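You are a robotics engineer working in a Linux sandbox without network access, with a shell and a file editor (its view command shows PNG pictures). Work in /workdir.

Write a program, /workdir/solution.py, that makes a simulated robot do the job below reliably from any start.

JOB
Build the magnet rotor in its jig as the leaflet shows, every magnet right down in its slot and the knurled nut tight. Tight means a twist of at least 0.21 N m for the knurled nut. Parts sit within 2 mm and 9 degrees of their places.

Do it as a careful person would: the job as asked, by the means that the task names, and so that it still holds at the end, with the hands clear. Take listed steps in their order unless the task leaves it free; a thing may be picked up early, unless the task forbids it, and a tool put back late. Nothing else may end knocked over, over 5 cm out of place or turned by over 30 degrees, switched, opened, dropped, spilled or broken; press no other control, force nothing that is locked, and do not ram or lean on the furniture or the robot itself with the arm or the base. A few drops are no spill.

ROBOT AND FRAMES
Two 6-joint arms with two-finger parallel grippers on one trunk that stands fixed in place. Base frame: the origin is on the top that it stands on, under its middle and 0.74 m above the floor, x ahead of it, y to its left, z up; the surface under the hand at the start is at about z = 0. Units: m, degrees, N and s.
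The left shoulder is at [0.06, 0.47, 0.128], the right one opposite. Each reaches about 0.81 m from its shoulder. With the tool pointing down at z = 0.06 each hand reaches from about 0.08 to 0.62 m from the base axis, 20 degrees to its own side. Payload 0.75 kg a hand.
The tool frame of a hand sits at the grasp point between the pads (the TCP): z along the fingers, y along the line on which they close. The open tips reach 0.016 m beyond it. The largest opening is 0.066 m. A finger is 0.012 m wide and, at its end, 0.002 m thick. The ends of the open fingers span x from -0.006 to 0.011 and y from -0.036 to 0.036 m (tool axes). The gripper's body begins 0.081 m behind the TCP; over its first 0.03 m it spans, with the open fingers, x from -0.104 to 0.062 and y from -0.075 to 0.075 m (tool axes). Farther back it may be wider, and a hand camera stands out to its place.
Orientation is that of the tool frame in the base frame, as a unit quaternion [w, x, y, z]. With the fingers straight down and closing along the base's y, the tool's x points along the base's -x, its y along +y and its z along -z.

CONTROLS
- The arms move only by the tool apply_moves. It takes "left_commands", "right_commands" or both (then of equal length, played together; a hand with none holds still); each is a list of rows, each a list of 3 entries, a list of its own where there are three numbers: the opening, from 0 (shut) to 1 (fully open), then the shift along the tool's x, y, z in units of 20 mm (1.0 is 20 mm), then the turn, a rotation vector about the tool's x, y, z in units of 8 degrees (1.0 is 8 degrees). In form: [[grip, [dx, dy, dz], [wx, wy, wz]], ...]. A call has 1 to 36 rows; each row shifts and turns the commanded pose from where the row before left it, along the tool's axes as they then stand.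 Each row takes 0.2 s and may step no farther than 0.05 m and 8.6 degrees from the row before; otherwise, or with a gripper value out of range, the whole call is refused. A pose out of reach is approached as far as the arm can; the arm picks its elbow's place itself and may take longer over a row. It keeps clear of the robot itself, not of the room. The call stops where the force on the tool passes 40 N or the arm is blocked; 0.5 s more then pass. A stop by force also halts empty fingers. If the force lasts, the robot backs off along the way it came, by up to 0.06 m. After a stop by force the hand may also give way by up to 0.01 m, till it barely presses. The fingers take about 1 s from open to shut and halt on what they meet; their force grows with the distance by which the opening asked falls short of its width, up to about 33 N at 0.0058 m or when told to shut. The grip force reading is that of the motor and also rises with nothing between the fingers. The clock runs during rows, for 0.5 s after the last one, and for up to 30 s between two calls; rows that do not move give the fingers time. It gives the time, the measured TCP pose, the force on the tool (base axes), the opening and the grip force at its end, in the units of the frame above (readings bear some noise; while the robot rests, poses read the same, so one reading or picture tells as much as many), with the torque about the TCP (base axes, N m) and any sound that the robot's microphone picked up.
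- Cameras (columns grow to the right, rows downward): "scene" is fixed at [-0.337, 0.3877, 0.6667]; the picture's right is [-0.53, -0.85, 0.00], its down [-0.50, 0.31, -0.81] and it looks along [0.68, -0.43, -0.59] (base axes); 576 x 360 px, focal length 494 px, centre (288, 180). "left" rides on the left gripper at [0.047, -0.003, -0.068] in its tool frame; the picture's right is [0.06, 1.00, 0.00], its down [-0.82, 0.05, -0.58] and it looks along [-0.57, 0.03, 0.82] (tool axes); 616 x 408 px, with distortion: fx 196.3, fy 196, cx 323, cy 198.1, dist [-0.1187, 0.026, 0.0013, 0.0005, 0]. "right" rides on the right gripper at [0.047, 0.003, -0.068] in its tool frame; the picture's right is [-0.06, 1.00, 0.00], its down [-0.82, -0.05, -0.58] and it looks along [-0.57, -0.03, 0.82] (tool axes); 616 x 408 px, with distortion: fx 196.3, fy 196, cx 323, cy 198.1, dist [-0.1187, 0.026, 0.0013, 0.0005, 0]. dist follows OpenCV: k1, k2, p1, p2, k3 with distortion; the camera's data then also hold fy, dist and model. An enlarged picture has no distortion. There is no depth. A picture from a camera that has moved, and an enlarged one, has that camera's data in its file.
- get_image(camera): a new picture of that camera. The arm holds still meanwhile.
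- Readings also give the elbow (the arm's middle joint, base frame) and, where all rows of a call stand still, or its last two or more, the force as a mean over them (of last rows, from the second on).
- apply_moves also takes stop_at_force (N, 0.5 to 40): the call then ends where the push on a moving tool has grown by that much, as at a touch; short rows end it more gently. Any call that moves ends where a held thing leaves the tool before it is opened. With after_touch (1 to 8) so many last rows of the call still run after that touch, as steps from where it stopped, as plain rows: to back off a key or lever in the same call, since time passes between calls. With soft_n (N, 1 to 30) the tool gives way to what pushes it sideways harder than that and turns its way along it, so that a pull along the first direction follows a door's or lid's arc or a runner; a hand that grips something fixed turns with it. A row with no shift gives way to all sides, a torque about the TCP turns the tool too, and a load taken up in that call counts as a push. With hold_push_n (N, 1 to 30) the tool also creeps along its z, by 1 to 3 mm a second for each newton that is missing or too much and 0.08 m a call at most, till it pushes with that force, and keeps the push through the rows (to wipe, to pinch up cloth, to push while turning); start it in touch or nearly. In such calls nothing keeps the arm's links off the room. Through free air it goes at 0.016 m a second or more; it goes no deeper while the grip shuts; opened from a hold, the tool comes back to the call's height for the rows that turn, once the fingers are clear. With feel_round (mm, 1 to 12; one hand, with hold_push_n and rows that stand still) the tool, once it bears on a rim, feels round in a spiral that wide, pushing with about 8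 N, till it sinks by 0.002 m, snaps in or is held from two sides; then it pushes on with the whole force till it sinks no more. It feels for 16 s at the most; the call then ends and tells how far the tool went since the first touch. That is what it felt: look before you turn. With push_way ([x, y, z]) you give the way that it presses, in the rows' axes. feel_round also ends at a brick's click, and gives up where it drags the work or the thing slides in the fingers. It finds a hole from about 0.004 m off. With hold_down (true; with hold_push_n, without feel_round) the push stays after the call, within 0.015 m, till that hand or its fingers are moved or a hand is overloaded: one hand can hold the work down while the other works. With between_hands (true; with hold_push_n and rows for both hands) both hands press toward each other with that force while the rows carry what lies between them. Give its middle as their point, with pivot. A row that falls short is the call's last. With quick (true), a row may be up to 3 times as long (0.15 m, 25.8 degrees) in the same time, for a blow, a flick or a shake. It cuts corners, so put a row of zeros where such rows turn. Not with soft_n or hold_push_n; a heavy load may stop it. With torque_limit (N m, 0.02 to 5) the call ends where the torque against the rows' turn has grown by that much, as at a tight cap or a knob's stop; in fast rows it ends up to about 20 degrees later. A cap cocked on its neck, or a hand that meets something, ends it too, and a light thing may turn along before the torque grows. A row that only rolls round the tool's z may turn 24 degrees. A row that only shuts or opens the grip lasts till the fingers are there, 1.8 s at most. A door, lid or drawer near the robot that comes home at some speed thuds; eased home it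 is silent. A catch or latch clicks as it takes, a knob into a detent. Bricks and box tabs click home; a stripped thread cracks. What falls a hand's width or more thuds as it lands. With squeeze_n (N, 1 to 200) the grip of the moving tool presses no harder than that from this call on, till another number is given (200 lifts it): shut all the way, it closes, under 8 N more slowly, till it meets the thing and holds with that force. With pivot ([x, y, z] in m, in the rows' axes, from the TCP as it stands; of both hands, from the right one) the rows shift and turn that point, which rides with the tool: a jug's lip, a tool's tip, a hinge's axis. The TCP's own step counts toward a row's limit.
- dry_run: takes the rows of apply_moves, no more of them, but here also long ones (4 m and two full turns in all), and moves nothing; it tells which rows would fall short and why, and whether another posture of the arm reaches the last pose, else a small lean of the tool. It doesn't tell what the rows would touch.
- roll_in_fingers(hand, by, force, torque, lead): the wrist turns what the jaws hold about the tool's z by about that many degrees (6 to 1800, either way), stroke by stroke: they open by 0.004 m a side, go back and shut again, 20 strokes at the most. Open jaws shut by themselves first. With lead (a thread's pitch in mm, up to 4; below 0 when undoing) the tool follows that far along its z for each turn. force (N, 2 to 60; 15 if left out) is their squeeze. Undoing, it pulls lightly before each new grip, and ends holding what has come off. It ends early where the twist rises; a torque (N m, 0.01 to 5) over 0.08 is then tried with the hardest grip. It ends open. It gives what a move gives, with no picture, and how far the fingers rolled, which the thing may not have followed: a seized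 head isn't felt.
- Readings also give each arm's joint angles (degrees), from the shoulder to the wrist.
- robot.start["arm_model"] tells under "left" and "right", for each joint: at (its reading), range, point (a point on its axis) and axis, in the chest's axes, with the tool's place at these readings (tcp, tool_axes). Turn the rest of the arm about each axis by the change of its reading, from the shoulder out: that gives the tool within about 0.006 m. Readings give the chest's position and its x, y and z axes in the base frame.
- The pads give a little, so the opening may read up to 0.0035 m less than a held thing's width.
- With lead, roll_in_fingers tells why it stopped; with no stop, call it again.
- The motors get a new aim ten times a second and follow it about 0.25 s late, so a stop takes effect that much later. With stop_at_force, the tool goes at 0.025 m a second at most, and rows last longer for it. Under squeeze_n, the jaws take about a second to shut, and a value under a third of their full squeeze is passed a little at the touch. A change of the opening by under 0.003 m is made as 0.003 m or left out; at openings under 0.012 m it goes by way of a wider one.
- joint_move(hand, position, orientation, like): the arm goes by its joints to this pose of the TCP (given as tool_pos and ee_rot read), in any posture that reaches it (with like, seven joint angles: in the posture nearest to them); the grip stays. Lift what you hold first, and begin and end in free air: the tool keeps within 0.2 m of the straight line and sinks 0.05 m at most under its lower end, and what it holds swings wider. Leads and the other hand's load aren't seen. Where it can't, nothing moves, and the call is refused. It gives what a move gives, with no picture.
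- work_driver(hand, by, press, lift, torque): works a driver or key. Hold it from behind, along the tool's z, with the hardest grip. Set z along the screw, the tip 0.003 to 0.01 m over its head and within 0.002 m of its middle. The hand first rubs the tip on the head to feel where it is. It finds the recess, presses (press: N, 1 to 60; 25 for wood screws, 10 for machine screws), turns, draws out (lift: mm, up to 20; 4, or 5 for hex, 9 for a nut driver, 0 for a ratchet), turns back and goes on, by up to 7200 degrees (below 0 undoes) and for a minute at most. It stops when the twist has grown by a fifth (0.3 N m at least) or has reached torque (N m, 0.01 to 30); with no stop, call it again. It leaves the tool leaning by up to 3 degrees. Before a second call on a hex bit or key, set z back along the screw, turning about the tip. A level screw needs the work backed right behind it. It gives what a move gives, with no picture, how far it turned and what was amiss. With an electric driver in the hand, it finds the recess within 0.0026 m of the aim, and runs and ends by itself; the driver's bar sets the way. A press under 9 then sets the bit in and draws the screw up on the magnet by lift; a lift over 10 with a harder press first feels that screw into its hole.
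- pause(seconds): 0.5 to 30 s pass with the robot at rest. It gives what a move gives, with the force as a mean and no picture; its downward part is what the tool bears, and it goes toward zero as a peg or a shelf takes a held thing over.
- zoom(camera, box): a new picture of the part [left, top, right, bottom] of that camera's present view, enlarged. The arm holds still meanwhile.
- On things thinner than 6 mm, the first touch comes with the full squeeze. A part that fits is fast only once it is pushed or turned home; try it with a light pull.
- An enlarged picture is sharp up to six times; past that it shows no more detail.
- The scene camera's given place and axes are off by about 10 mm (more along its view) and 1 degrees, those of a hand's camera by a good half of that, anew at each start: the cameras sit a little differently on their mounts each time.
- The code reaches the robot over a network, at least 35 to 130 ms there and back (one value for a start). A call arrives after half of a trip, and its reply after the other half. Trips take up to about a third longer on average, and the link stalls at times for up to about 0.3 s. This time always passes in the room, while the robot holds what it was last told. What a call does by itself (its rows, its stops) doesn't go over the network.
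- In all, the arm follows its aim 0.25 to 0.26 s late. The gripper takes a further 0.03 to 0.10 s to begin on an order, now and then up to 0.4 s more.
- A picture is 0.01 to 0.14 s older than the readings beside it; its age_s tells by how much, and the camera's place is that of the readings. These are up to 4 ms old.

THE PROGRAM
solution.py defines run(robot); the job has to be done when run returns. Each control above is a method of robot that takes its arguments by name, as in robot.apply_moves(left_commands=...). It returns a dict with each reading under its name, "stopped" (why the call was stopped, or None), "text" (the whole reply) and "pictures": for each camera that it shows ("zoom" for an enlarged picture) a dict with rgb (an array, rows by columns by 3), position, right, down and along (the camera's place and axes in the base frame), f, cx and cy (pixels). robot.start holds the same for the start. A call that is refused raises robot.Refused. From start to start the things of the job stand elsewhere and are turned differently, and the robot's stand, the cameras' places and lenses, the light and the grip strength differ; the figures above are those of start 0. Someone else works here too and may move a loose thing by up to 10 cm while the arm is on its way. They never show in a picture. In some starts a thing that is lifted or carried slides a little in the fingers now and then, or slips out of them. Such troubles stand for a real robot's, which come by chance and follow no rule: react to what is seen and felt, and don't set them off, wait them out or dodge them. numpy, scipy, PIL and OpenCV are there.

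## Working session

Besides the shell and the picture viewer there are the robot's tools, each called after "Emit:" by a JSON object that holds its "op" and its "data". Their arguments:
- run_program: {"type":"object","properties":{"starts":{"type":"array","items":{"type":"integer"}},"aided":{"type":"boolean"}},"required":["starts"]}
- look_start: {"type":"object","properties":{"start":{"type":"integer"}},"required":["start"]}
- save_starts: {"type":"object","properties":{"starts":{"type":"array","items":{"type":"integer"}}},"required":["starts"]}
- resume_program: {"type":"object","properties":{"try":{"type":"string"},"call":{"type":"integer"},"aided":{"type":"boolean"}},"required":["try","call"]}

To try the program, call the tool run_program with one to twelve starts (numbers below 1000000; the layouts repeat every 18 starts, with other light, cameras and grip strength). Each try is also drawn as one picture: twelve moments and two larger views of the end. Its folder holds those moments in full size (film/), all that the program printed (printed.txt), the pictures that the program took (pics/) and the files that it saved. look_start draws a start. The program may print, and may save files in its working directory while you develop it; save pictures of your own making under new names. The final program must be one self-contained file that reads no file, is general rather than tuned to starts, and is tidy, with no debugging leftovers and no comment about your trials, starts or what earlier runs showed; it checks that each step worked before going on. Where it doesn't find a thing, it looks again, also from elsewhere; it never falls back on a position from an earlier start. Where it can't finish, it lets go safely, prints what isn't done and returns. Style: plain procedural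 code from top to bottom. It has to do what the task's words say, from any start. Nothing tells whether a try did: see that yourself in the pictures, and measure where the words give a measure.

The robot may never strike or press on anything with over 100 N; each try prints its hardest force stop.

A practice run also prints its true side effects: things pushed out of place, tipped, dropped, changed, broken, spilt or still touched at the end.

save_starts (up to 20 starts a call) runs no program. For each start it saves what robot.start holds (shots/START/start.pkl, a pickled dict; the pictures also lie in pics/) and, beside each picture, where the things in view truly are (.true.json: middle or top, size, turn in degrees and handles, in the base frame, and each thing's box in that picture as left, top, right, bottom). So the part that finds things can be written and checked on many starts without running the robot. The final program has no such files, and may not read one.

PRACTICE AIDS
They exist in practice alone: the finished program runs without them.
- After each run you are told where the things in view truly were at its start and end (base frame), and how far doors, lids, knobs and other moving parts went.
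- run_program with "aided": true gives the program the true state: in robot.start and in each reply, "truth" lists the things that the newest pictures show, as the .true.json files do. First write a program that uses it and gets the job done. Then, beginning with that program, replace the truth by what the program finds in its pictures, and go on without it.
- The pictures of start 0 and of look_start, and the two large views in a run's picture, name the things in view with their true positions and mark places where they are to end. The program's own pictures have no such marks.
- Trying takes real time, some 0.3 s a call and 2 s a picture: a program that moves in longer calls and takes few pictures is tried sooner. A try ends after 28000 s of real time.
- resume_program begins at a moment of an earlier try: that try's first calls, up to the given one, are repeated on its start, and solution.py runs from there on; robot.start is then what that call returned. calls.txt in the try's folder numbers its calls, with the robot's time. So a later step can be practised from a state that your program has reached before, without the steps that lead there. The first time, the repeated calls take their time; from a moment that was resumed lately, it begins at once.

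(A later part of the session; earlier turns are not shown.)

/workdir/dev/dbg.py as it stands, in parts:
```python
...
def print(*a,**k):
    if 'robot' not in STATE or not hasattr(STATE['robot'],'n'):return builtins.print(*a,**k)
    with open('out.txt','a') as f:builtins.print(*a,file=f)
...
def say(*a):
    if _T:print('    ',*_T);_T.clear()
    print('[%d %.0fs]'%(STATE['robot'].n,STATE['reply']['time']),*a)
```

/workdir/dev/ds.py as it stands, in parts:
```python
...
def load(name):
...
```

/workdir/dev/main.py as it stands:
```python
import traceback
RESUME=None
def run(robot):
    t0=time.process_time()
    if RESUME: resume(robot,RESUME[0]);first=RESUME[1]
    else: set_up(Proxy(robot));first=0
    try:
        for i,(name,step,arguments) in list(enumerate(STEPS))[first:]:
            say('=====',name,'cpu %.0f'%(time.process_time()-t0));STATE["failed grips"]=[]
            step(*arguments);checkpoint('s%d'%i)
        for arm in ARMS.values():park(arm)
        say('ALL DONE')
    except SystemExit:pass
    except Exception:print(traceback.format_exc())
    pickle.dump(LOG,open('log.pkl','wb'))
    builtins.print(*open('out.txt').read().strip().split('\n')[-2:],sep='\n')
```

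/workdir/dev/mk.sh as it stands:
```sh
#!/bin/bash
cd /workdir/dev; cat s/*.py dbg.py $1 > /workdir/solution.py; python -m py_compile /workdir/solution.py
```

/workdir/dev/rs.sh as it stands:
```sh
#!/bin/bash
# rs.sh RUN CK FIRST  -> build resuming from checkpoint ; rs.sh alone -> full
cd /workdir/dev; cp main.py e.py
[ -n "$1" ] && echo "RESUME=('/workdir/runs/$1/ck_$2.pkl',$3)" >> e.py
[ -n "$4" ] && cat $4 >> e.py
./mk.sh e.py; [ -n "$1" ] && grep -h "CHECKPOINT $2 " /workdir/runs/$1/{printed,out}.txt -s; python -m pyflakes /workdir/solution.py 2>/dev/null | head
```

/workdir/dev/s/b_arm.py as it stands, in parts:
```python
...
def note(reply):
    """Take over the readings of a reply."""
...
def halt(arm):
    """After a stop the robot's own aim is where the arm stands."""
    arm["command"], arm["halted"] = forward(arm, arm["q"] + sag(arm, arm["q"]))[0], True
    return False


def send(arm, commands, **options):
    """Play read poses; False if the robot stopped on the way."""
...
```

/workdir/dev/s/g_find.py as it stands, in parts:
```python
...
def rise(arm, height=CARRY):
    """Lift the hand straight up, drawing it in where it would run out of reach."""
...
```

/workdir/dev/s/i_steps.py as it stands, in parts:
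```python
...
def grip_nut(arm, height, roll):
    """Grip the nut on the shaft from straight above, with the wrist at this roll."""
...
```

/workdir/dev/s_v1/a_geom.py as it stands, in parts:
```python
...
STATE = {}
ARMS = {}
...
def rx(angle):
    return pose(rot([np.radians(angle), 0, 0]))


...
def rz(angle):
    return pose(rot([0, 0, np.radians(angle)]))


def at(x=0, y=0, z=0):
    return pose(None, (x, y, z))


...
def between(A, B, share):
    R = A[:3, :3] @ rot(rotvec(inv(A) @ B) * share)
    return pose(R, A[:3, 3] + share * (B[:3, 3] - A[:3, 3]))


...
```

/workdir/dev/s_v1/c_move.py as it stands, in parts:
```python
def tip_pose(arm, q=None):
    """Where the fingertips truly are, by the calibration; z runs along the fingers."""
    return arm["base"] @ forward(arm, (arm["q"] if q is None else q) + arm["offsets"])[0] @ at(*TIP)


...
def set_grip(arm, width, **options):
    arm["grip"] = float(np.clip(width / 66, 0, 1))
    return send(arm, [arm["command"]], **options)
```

```bash
cd /workdir/dev; python - <<'E'
import pickle,glob
for f in sorted(glob.glob('/workdir/runs/*/log.pkl')):
    L=pickle.load(open(f,'rb'))
    print(f.split('/')[-2],[max([x.get(h+'_grip_force',0) for e in L for x in e if isinstance(x,dict)]+[0]) for h in('left','right')],end='; ')
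d=glob.glob('/workdir/shots/*/start.pkl');s=pickle.load(open(d[1],'rb'));print(d[1],list(s));print(s['text'][:1500])
E
cat > x5.py <<'E'
def yaw_now():
    t=STATE['robot'].get_image(camera='scene')['truth']
    return [u['yaw'] for k in('nut','shaft') for u in t if k in u['name']]
def trials():
    arm=ARMS['left'];note(STATE['robot'].start);arm['grip']=42/66;halt(arm);rise(arm);say(yaw_now())
    grip_nut(arm,73.5,0.0);axis=arm['command']@at(2.5);C=arm['command'];a=0
    for d in [-4]*14+[4]*6+[2]*24+[4]*4:
        a+=d;send(arm,[axis@rz(a)@inv(axis)@C]);m=STATE['reply']['left_moment'][2]
        r=note(STATE['robot'].pause(seconds=1.0))
        print(a,'q5 %.1f'%r['left_joint angles'][6],m,r['left_moment'][2],yaw_now() if a%4==0 else '',r['left_grip_force'])
    set_grip(arm,42);rise(arm)
STEPS=[('x',trials,())]
E
./rs.sh 043_start218 s7 0 x5.py
```

```text
004_start0 [0, 0]; 005_start0 [0, 0]; 009_start1 [0, 0]; 010_start0 [0, 0]; 010_start18 [0, 0]; 011_start3 [0, 0]; 011_start8 [0, 0]; 012_start13 [0, 0]; 012_start8 [0, 0]; 036_start3 [0.2, 0.2]; 036_start8 [0.2, 0.2]; 037_start0 [34.1, 33.7]; 037_start1 [33.7, 33.6]; 037_start2 [24.8, 0.2]; 037_start4 [29.8, 29.7]; 037_start6 [33.6, 0.2]; 038_start2 [24.3, 24.5]; 039_start108 [33.3, 33.4]; 039_start111 [29.5, 29.5]; 039_start112 [33.3, 33.4]; 039_start114 [29.4, 29.5]; 039_start115 [33.5, 33.6]; 039_start117 [33.4, 33.5]; 039_start120 [33.2, 33.5]; 039_start123 [0.3, 0.3]; 039_start124 [33.1, 33.9]; 039_start125 [27.8, 27.6]; 040_start4 [0.3, 0.2]; 041_start4 [0.2, 29.7]; 042_start4 [0.2, 0.1]; 043_start216 [33.6, 1.2]; 043_start217 [20.8, 20.7]; 043_start218 [31.7, 31.7]; 043_start222 [0.3, 22.4]; 043_start228 [33.9, 0.3]; 043_start231 [33.6, 0.2]; 044_start217 [20.9, 0.2]; /workdir/shots/8/start.pkl ['stopped',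 'text', 'time', 'left_tool_pos', 'left_ee_rot', 'left_ft_force', 'left_moment', 'left_gripper_width', 'left_grip_force', 'left_joint angles', 'left_elbow', 'right_tool_pos', 'right_ee_rot', 'right_ft_force', 'right_moment', 'right_gripper_width', 'right_grip_force', 'right_joint angles', 'right_elbow', 'chest position', 'chest axes', 'pictures', 'arm_model']
time: 0.0
left_tool_pos: [0.3252, 0.1401, 0.2197]
left_ee_rot: [-0.004, 0.001, 1.0, 0.004]
left_ft_force: [-0.7, 0.5, -0.1]
left_moment: [0.02, 0.01, -0.02]
left_gripper_width: 0.0659
left_grip_force: 0.1
left_joint angles: [51.2, 13.0, 0.0, 74.6, 0.0, 93.0, 51.0]
left_elbow: [0.1393, 0.372, 0.4069]
right_tool_pos: [0.3226, -0.1468, 0.2192]
right_ee_rot: [-0.003, -0.001, 1.0, -0.003]
right_ft_force: [-0.1, 0.0, -0.2]
right_moment: [-0.04, -0.02, -0.02]
right_gripper_width: 0.0659
right_grip_force: 0.1
right_joint angles: [50.8, 11.5, 0.0, 76.7, 0.1, 92.2, 50.7]
right_elbow: [0.1351, -0.378, 0.41]
chest position: [-0.0001, -0.0001, 0.1281]
chest axes: [[1.0, -0.0002, 0.0], [0.0002, 1.0, 0.0], [0.0, 0.0, 1.0]]
CHECKPOINT s7 call 580 t 1032.7
```

Emit:
{"op": "resume_program", "data": {"try": "043_start218", "call": 640, "aided": true}}

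```text
start 218: the program ran to its end; ended at 1365 s after 144 calls; force stops 0; side effects: none; picture: runs/045_start218/film.png
truly, at the start (base frame, m): rotor shaft middle [0.226, 0.438, 0.042], turned -162.0 degrees; brass end plate middle [0.3, 0.359, 0.018], turned -90.0 degrees; brass end plate middle [0.3, 0.271, 0.018], turned -90.0 degrees; slotted rotor core middle [0.406, 0.368, 0.015], turned 47.0 degrees; wide magnet middle [0.293, -0.059, 0.019], turned -90.0 degrees; wide magnet middle [0.293, -0.103, 0.019], turned -90.0 degrees; wide magnet middle [0.293, -0.147, 0.019], turned -90.0 degrees; wide magnet middle [0.293, -0.191, 0.019], turned -90.0 degrees; narrow magnet middle [0.233, -0.059, 0.019], turned -90.0 degrees; narrow magnet middle [0.233, -0.103, 0.019], turned -90.0 degrees; narrow magnet middle [0.233, -0.147, 0.019], turned -90.0 degrees; narrow magnet middle [0.233, -0.191, 0.019], turned -90.0 degrees; knurled nut middle [0.244, 0.183, 0.008], turned -175.0 degrees; leaflet middle [0.526, 0.037, 0.133], turned -84.0 degrees
truly, at the end (base frame, m): rotor shaft middle [0.235, 0.1, 0.05], turned 88.0 degrees; brass end plate middle [0.235, 0.1, 0.072], turned -78.0 degrees; brass end plate middle [0.235, 0.1, 0.038], turned -109.0 degrees; slotted rotor core middle [0.235, 0.1, 0.055], turned 85.0 degrees; wide magnet middle [0.234, 0.086, 0.055], turned -5.0 degrees; wide magnet middle [0.249, 0.099, 0.055], turned -95.0 degrees; wide magnet middle [0.236, 0.114, 0.055], turned -5.0 degrees; wide magnet middle [0.221, 0.101, 0.055], turned -95.0 degrees; narrow magnet middle [0.233, 0.078, 0.055], turned -5.0 degrees; narrow magnet middle [0.257, 0.098, 0.055], turned -95.0 degrees; narrow magnet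 middle [0.237, 0.123, 0.055], turned -5.0 degrees; narrow magnet middle [0.213, 0.102, 0.055], turned -95.0 degrees; knurled nut middle [0.235, 0.1, 0.082], turned 82.0 degrees
CHECKPOINT s0 call 723 t 1361.5
[724 1365s] ALL DONE
```

```bash
cd /workdir; cat runs/045_start218/out.txt | cut -c1-220
```

```text
[580 1033s] ===== x cpu 0
[583 1226s] [86.0, 88.0]
[589 1237s] nut grip [  0.58  -0.14  -0.70] q5 1 w 28.6
-4 q5 4.9 -0.07 -0.05 [90.0, 92.0] 30.6
-8 q5 8.5 -0.23 -0.1 [92.0, 93.0] 30.9
-12 q5 12.3 -0.25 -0.14 [92.0, 93.0] 30.8
-16 q5 16.5 -0.27 -0.24 [96.0, 93.0] 30.5
-20 q5 20.8 -0.11 -0.1 [100.0, 93.0] 31.3
-24 q5 25.2 -0.06 -0.08 [104.0, 93.0] 30.8
-28 q5 28.5 -0.12 -0.07 [108.0, 93.0] 30.3
-32 q5 33.2 -0.04 -0.03 [112.0, 93.0] 30.9
-36 q5 36.8 -0.05 -0.04 [116.0, 92.0] 30.8
-40 q5 40.5 -0.1 -0.06 [120.0, 92.0] 30.8
-44 q5 45.2 0.01 -0.03 [124.0, 92.0] 30.8
-48 q5 49.0 -0.03 -0.08 [128.0, 92.0] 31.3
-52 q5 52.6 -0.07 -0.03 [132.0, 92.0] 31.2
-56 q5 56.7 -0.07 0.0 [136.0, 92.0] 31.3
-52 q5 53.3 0.0 0.0 [133.0, 92.0] 30.8
-48 q5 49.6 0.01 0.03 [129.0, 92.0] 31.1
-44 q5 45.4 0.04 0.04 [125.0, 92.0] 31.0
-40 q5 41.7 0.05 0.08 [121.0, 92.0] 30.6
-36 q5 37.5 0.05 0.02 [117.0, 91.0] 31.2
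-32 q5 33.7 0.04 0.08 [113.0, 91.0] 31.0
-30 q5 31.3 0.06 0.04  30.4
-28 q5 29.7 0.05 0.04 [109.0, 91.0] 30.7
-26 q5 27.7 0.07 0.06  30.6
-24 q5 25.8 0.05 0.0 [105.0, 91.0] 30.8
-22 q5 23.7 0.14 0.09  30.9
-20 q5 21.9 0.1 0.1 [101.0, 90.0] 31.3
-18 q5 19.6 0.09 0.08  31.5
-16 q5 17.9 0.1 0.09 [97.0, 88.0] 30.7
-14 q5 16.0 0.18 0.12  30.8
-12 q5 14.3 0.2 0.15 [93.0, 87.0] 30.7
-10 q5 12.2 0.23 0.19  31.0
-8 q5 10.7 0.28 0.2 [90.0, 87.0] 30.8
-6 q5 8.5 0.28 0.2  31.2
-4 q5 6.6 0.33 0.23 [86.0, 86.0] 30.4
-2 q5 4.8 0.34 0.26  30.8
0 q5 2.8 0.37 0.31 [85.0, 86.0] 31.4
2 q5 0.9 0.37 0.26  31.3
4 q5 -1.0 0.36 0.3 [84.0, 86.0] 31.2
6 q5 -3.1 0.36 0.31  30.5
8 q5 -5.2 0.32 0.27 [83.0, 86.0] 30.6
10 q5 -6.9 0.34 0.26  31.6
12 q5 -9.0 0.24 0.28 [82.0, 86.0] 31.2
14 q5 -11.6 0.17 0.2  31.4
16 q5 -13.6 0.25 0.23 [82.0, 87.0] 30.7
20 q5 -17.3 0.3 0.3 [82.0, 86.0] 30.5
24 q5 -21.3 0.29 0.26 [81.0, 86.0] 30.7
28 q5 -25.2 0.31 0.27 [81.0, 86.0] 31.6
32 q5 -29.1 0.3 0.28 [80.0, 86.0] 30.8
CHECKPOINT s0 call 723 t 1361.5
[724 1365s] ALL DONE
```

```bash
cd /workdir/dev
cat > x5.py <<'E'
def rel():
    t=STATE['robot'].get_image(camera='scene')['truth']
    y=[u['yaw'] for k in('nut','shaft') for u in t if k in u['name']];return '%d(%d)'%(y[0]-y[1],y[1])
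def seq(arm,tag,pre,steps,size=2):
    grip_nut(arm,73.5,0.5)
    axis=arm['command']@at(2.5,0,15.5-5.5);C=axis@pre@inv(axis)@arm['command'];a=0
    send(arm,[between(arm['command'],C,s) for s in np.arange(1,9)/8]);o=[rel(),str(STATE['reply']['left_ft_force'])]
    for d in steps:
        if d==0:note(STATE['robot'].pause(seconds=8))
        else:send(arm,[axis@rz(a+b)@inv(axis)@C for b in np.linspace(0,d,int(np.ceil(abs(d)/size))+1)[1:]])
        a+=d;o.append('%+d:%.2f/%s'%(d,STATE['reply']['left_moment'][2],rel()))
    say(tag,*o)
    send(arm,[axis@rz(a)@between(pre,np.eye(4),s)@inv(axis)@inv(axis@pre@inv(axis))@C for s in (.25,.5,.75,1)])
    set_grip(arm,42)
def trials():
    arm=ARMS['left'];note(STATE['robot'].start);arm['grip']=42/66;halt(arm);rise(arm);say(rel())
    I=np.eye(4)
    seq(arm,'undo',I,[-8]*5)
    seq(arm,'plain',I,[8,8]+[4]*10+[0,4,0,30,30])
    seq(arm,'undo',rx(10),[-8]*6)
    seq(arm,'cock10',rx(10),[8,8]+[4]*10+[0,4,0,30,30])
    seq(arm,'undo',rx(10),[-8]*7)
    seq(arm,'fast',I,[64,64,64],8)
    rise(arm)
STEPS=[('x',trials,())]
E
./rs.sh 043_start217 s7 0 x5.py
```

```text
CHECKPOINT s7 call 551 t 1001.3
```

Emit:
{"op": "resume_program", "data": {"try": "043_start217", "call": 611, "aided": true}}

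```text
start 217: the program ran to its end; ended at 1406 s after 161 calls; force stops 0; side effects: none; picture: runs/046_start217/film.png
truly, at the start (base frame, m): rotor shaft middle [0.304, 0.038, 0.042], turned -134.0 degrees; brass end plate middle [0.3, 0.309, 0.018], turned -90.0 degrees; brass end plate middle [0.3, 0.221, 0.018], turned -90.0 degrees; slotted rotor core middle [0.29, 0.423, 0.015], turned 171.0 degrees; wide magnet middle [0.293, -0.109, 0.019], turned -90.0 degrees; wide magnet middle [0.293, -0.153, 0.019], turned -90.0 degrees; wide magnet middle [0.293, -0.197, 0.019], turned -90.0 degrees; wide magnet middle [0.293, -0.241, 0.019], turned -90.0 degrees; narrow magnet middle [0.233, -0.109, 0.019], turned -90.0 degrees; narrow magnet middle [0.233, -0.153, 0.019], turned -90.0 degrees; narrow magnet middle [0.233, -0.197, 0.019], turned -90.0 degrees; narrow magnet middle [0.233, -0.241, 0.019], turned -90.0 degrees; knurled nut middle [0.148, 0.067, 0.008], turned -131.0 degrees; leaflet middle [0.482, 0.055, 0.133], turned -102.0 degrees
truly, at the end (base frame, m): rotor shaft middle [0.235, 0.05, 0.05], turned 88.0 degrees; brass end plate middle [0.235, 0.05, 0.072], turned 175.0 degrees; brass end plate middle [0.235, 0.05, 0.038], turned 86.0 degrees; slotted rotor core middle [0.235, 0.05, 0.055], turned -95.0 degrees; knurled nut middle [0.235, 0.05, 0.082], turned 71.0 degrees
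CHECKPOINT s0 call 711 t 1399.4
[712 1406s] ALL DONE
```

```bash
cd /workdir; cat runs/046_start217/out.txt
```

```text
[551 1001s] ===== x cpu 0
[554 1204s] -7(88)
[560 1217s] nut grip [ -0.60   0.40  -0.10] q5 29 w 28.8
[572 1228s] undo -7(88) [-0.5, -1.7, 7.3] -8:-0.15/-5(93) -8:-0.08/3(93) -8:-0.04/11(93) -8:-0.06/20(92) -8:-0.06/28(92)
[577 1235s] nut grip [ -0.15  -0.80  -0.49] q5 29 w 28.8
[613 1280s] plain 27(92) [-0.2, -0.7, 7.9] +8:0.09/20(92) +8:0.05/12(92) +4:0.04/8(92) +4:0.12/4(92) +4:0.08/1(91) +4:0.12/-1(89) +4:0.11/-4(88) +4:0.18/-6(87) +4:0.22/-9(87) +4:0.18/-11(87) +4:0.27/-13(87) +4:0.19/-14(87) +0:0.12/-14(87) +4:0.20/-14(87) +0:0.16/-15(87) +30:0.23/-16(87) +30:0.21/-16(87)
[618 1290s] nut grip [  0.33  -0.45  -0.17] q5 29 w 28.8
[632 1302s] undo -16(88) [2.2, -4.8, 9.4] -8:-0.18/-16(92) -8:-0.24/-16(93) -8:-0.28/-15(93) -8:-0.18/-15(93) -8:-0.13/-15(93) -8:-0.09/-15(93)
[637 1310s] nut grip [ -0.38   0.35  -0.62] q5 29 w 28.8
  [call 672 apply_moves stopped: stopped in row 6 (left hand): the held thing left the tool; the commanded pose is now the measured one]
[673 1352s] cock10 -15(90) [3.1, -3.1, 9.7] +8:0.25/-15(87) +8:0.23/-15(87) +4:0.28/-16(87) +4:0.32/-15(86) +4:0.19/-16(87) +4:0.19/-16(87) +4:0.35/-15(86) +4:0.36/-16(86) +4:0.32/-16(86) +4:0.33/-16(86) +4:0.26/-16(86) +4:0.35/-16(86) +0:0.20/-18(87) +4:0.26/-18(87) +0:0.16/-18(87) +30:-0.09/-18(87) +30:-0.04/-18(89)
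[678 1363s] nut grip [ -1.38   0.04   0.47] q5 29 w 28.8
[694 1377s] undo -18(90) [2.6, -5.9, -0.9] -8:-0.14/-18(93) -8:-0.20/-17(93) -8:-0.19/-17(93) -8:-0.16/-17(93) -8:-0.16/-17(93) -8:-0.19/-17(93) -8:-0.15/-16(93)
[699 1385s] nut grip [ -0.43  -0.56   0.15] q5 29 w 28.8
[707 1394s] fast -16(91) [2.6, -8.2, 0.1] +64:0.19/-17(87) +64:0.24/-17(87) +64:0.20/-17(87)
CHECKPOINT s0 call 711 t 1399.4
[712 1406s] ALL DONE
```

```bash
cd /workdir/dev
cat > x5.py <<'E'
def rel():
    t=STATE['robot'].get_image(camera='scene')['truth']
    y=[u['yaw'] for k in('nut','shaft') for u in t if k in u['name']];return '%d(%d)'%(y[0]-y[1],y[1])
def seq(arm,tag,pre,steps,size=2,dz=0,post=np.eye(4)):
    grip_nut(arm,73.5+dz,0.5)
    axis=arm['command']@at(2.5,0,15.5-5.5);C=axis@pre@inv(axis)@arm['command'];a=0;C0=arm['command']
    send(arm,[between(arm['command'],C,s) for s in np.arange(1,9)/8]);o=[rel(),str(STATE['reply']['left_ft_force']),'w%.1f'%arm['width']]
    for d in steps:
        ok=send(arm,[axis@rz(a+b)@inv(axis)@C for b in np.linspace(0,d,int(np.ceil(abs(d)/size))+1)[1:]])
        a+=d;o.append('%+d:%.2f/%s'%(d,STATE['reply']['left_moment'][2],rel()))
        if not ok:break
    say(tag,*o,STATE['reply']['left_ft_force'],'w%.1f'%arm['width'],(tip_pose(arm)-STATE['jig'])[:3,3])
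    if ok:send(arm,[axis@rz(a)@between(pre,np.eye(4),s)@inv(axis)@C0 for s in (.25,.5,.75,1)])
    set_grip(arm,42)
def trials():
    arm=ARMS['left'];note(STATE['robot'].start);arm['grip']=42/66;halt(arm);rise(arm);say(rel())
    I=np.eye(4)
    seq(arm,'plain',I,[8,8,8,8])
    seq(arm,'deep',I,[8,8,8,8],dz=-4.5)
    seq(arm,'shallow',I,[8,8,8,8],dz=5)
    seq(arm,'side22',at(0,22),[8,8,8,8])
    seq(arm,'side-30',at(0,-30),[8,8,8,8])
    rise(arm)
STEPS=[('x',trials,())]
E
./rs.sh 043_start217 s7 0 x5.py
```

```text
CHECKPOINT s7 call 551 t 1001.3
```

Emit:
{"op": "resume_program", "data": {"try": "043_start217", "call": 611, "aided": true}}

```text
start 217: the program ran to its end; ended at 1299 s after 83 calls; force stops 0; side effects: none; picture: runs/047_start217/film.png
truly, at the start (base frame, m): rotor shaft middle [0.304, 0.038, 0.042], turned -134.0 degrees; brass end plate middle [0.3, 0.309, 0.018], turned -90.0 degrees; brass end plate middle [0.3, 0.221, 0.018], turned -90.0 degrees; slotted rotor core middle [0.29, 0.423, 0.015], turned 171.0 degrees; wide magnet middle [0.293, -0.109, 0.019], turned -90.0 degrees; wide magnet middle [0.293, -0.153, 0.019], turned -90.0 degrees; wide magnet middle [0.293, -0.197, 0.019], turned -90.0 degrees; wide magnet middle [0.293, -0.241, 0.019], turned -90.0 degrees; narrow magnet middle [0.233, -0.109, 0.019], turned -90.0 degrees; narrow magnet middle [0.233, -0.153, 0.019], turned -90.0 degrees; narrow magnet middle [0.233, -0.197, 0.019], turned -90.0 degrees; narrow magnet middle [0.233, -0.241, 0.019], turned -90.0 degrees; knurled nut middle [0.148, 0.067, 0.008], turned -131.0 degrees; leaflet middle [0.482, 0.055, 0.133], turned -102.0 degrees
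truly, at the end (base frame, m): rotor shaft middle [0.235, 0.05, 0.05], turned 89.0 degrees; brass end plate middle [0.235, 0.05, 0.072], turned 176.0 degrees; brass end plate middle [0.235, 0.05, 0.038], turned 86.0 degrees; slotted rotor core middle [0.235, 0.05, 0.055], turned -94.0 degrees; knurled nut middle [0.235, 0.05, 0.082], turned 73.0 degrees
CHECKPOINT s0 call 633 t 1294.9
[634 1299s] ALL DONE
```

```bash
cd /workdir; cat runs/047_start217/out.txt
```

```text
[551 1001s] ===== x cpu 0
[554 1204s] -7(88)
[560 1217s] nut grip [ -0.18  -0.40   0.10] q5 29 w 28.8
[570 1225s] plain -7(88) [0.7, -0.2, 5.2] w28.8 +8:0.13/-9(87) +8:0.19/-10(87) +8:0.16/-12(87) +8:0.20/-13(87) [-1.9, 4.4, 1.9] w28.8 [ -0.35   0.55  78.72]
[575 1233s] nut grip [ -0.43  -0.46   0.68] q5 29 w 28.8
[585 1242s] deep -13(88) [-1.4, 1.8, 5.2] w28.8 +8:0.20/-13(87) +8:0.19/-14(87) +8:0.23/-14(87) +8:0.23/-14(87) [-2.9, 3.5, 2.0] w28.8 [ -0.20   0.43  74.77]
[590 1249s] nut grip [ -0.72  -0.34  -0.73] q5 29 w 28.8
[600 1258s] shallow -15(88) [-1.8, 7.4, 0.4] w28.8 +8:0.21/-15(87) +8:0.20/-15(87) +8:0.19/-15(87) +8:0.24/-15(87) [-0.2, 2.8, 3.0] w28.8 [ -0.56   0.80  83.07]
[605 1266s] nut grip [ -0.52  -0.20  -0.95] q5 29 w 28.8
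[615 1274s] side22 -14(87) [-3.6, -20.4, 5.7] w28.8 +8:0.17/-15(87) +8:0.18/-15(88) +8:0.23/-15(88) +8:0.20/-16(89) [-13.7, 4.5, 0.7] w28.8 [  1.98   0.42  78.07]
[620 1282s] nut grip [ -0.61  -0.16  -0.48] q5 29 w 28.8
[630 1291s] side-30 -15(89) [1.7, 30.8, 5.2] w29.1 +8:0.08/-15(89) +8:0.13/-15(89) +8:0.11/-15(89) +8:0.16/-15(89) [16.2, -3.9, 7.1] w28.8 [ -2.17  -1.10  74.34]
CHECKPOINT s0 call 633 t 1294.9
[634 1299s] ALL DONE
```

```bash
cd /workdir/dev
cat > x5.py <<'E'
def rel():
    t=STATE['robot'].get_image(camera='scene')['truth']
    y=[u['yaw'] for k in('nut','shaft') for u in t if k in u['name']];return '%d(%d)'%(y[0]-y[1],y[1])
def seq(arm,tag,steps,size,squeeze,roll=0.5):
    set_grip(arm,42,squeeze_n=squeeze);grip_nut(arm,73.5,roll)
    axis=arm['command']@at(2.5);C=arm['command'];a=0;o=[rel(),str(STATE['reply']['left_grip_force'])]
    for d in steps:
        ok=send(arm,[axis@rz(a+b)@inv(axis)@C for b in np.linspace(0,d,int(np.ceil(abs(d)/size))+1)[1:]])
        a+=d;o.append('%+d:%.2f/%s'%(d,STATE['reply']['left_moment'][2],rel()))
    say(tag,*o,STATE['reply']['left_grip_force'])
    set_grip(arm,42)
def trials():
    arm=ARMS['left'];note(STATE['robot'].start);arm['grip']=42/66;halt(arm);rise(arm);say(rel())
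    seq(arm,'undo',[-16]*3,2,200)
    seq(arm,'weak',[16,8]+[4]*8+[16]*2,2,19,2)
    for i in range(3):seq(arm,'weak',[36]*2,1,19,2)
    seq(arm,'strong',[2]*9,1,200)
    seq(arm,'undo',[-4]*7,2,200)
    rise(arm)
STEPS=[('x',trials,())]
E
./rs.sh 043_start218 s7 0 x5.py
```

```text
CHECKPOINT s7 call 580 t 1032.7
```

Emit:
{"op": "resume_program", "data": {"try": "043_start218", "call": 640, "aided": true}}

```text
start 218: the program ran to its end; ended at 1381 s after 124 calls; force stops 0; side effects: none; picture: runs/048_start218/film.png
truly, at the start (base frame, m): rotor shaft middle [0.226, 0.438, 0.042], turned -162.0 degrees; brass end plate middle [0.3, 0.359, 0.018], turned -90.0 degrees; brass end plate middle [0.3, 0.271, 0.018], turned -90.0 degrees; slotted rotor core middle [0.406, 0.368, 0.015], turned 47.0 degrees; wide magnet middle [0.293, -0.059, 0.019], turned -90.0 degrees; wide magnet middle [0.293, -0.103, 0.019], turned -90.0 degrees; wide magnet middle [0.293, -0.147, 0.019], turned -90.0 degrees; wide magnet middle [0.293, -0.191, 0.019], turned -90.0 degrees; narrow magnet middle [0.233, -0.059, 0.019], turned -90.0 degrees; narrow magnet middle [0.233, -0.103, 0.019], turned -90.0 degrees; narrow magnet middle [0.233, -0.147, 0.019], turned -90.0 degrees; narrow magnet middle [0.233, -0.191, 0.019], turned -90.0 degrees; knurled nut middle [0.244, 0.183, 0.008], turned -175.0 degrees; leaflet middle [0.526, 0.037, 0.133], turned -84.0 degrees
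truly, at the end (base frame, m): rotor shaft middle [0.235, 0.1, 0.05], turned 92.0 degrees; brass end plate middle [0.235, 0.1, 0.072], turned -73.0 degrees; slotted rotor core middle [0.235, 0.1, 0.055], turned 90.0 degrees; knurled nut middle [0.235, 0.1, 0.082], turned 105.0 degrees
CHECKPOINT s0 call 703 t 1376.2
[704 1381s] ALL DONE
```

```bash
cd /workdir; grep -v "nut grip" runs/048_start218/out.txt
```

```text
[580 1033s] ===== x cpu 0
[583 1226s] -2(88)
[597 1245s] undo -2(88) 31.1 -16:-0.30/0(93) -16:-0.08/17(93) -16:-0.07/33(93) 31.1
[627 1270s] weak 33(92) 17.6 +16:0.09/19(91) +8:0.09/12(90) +4:0.11/10(88) +4:0.19/7(87) +4:0.18/5(87) +4:0.23/4(87) +4:0.22/4(87) +4:0.19/4(87) +4:0.25/3(87) +4:0.22/3(87) +16:0.20/3(87) +16:0.21/1(87) 18.0
[637 1295s] weak 2(88) 17.9 +36:0.15/1(87) +36:0.18/0(87) 16.6
[647 1319s] weak 0(88) 18.1 +36:0.16/0(87) +36:0.22/-1(87) 17.6
[657 1343s] weak -1(88) 18.1 +36:0.22/-1(87) +36:0.24/-2(87) 17.6
[681 1359s] strong -2(88) 31.1 +2:0.21/-2(87) +2:0.35/-2(86) +2:0.33/-2(86) +2:0.29/-2(86) +2:0.28/-2(86) +2:0.24/-2(86) +2:0.25/-2(86) +2:0.29/-2(86) +2:0.29/-3(86) 31.2
[701 1374s] undo -3(88) 30.9 -4:-0.20/-3(91) -4:-0.24/-3(93) -4:-0.29/-2(93) -4:-0.29/0(93) -4:-0.23/4(93) -4:-0.19/8(93) -4:-0.13/13(93) 31.3
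CHECKPOINT s0 call 703 t 1376.2
[704 1381s] ALL DONE
```

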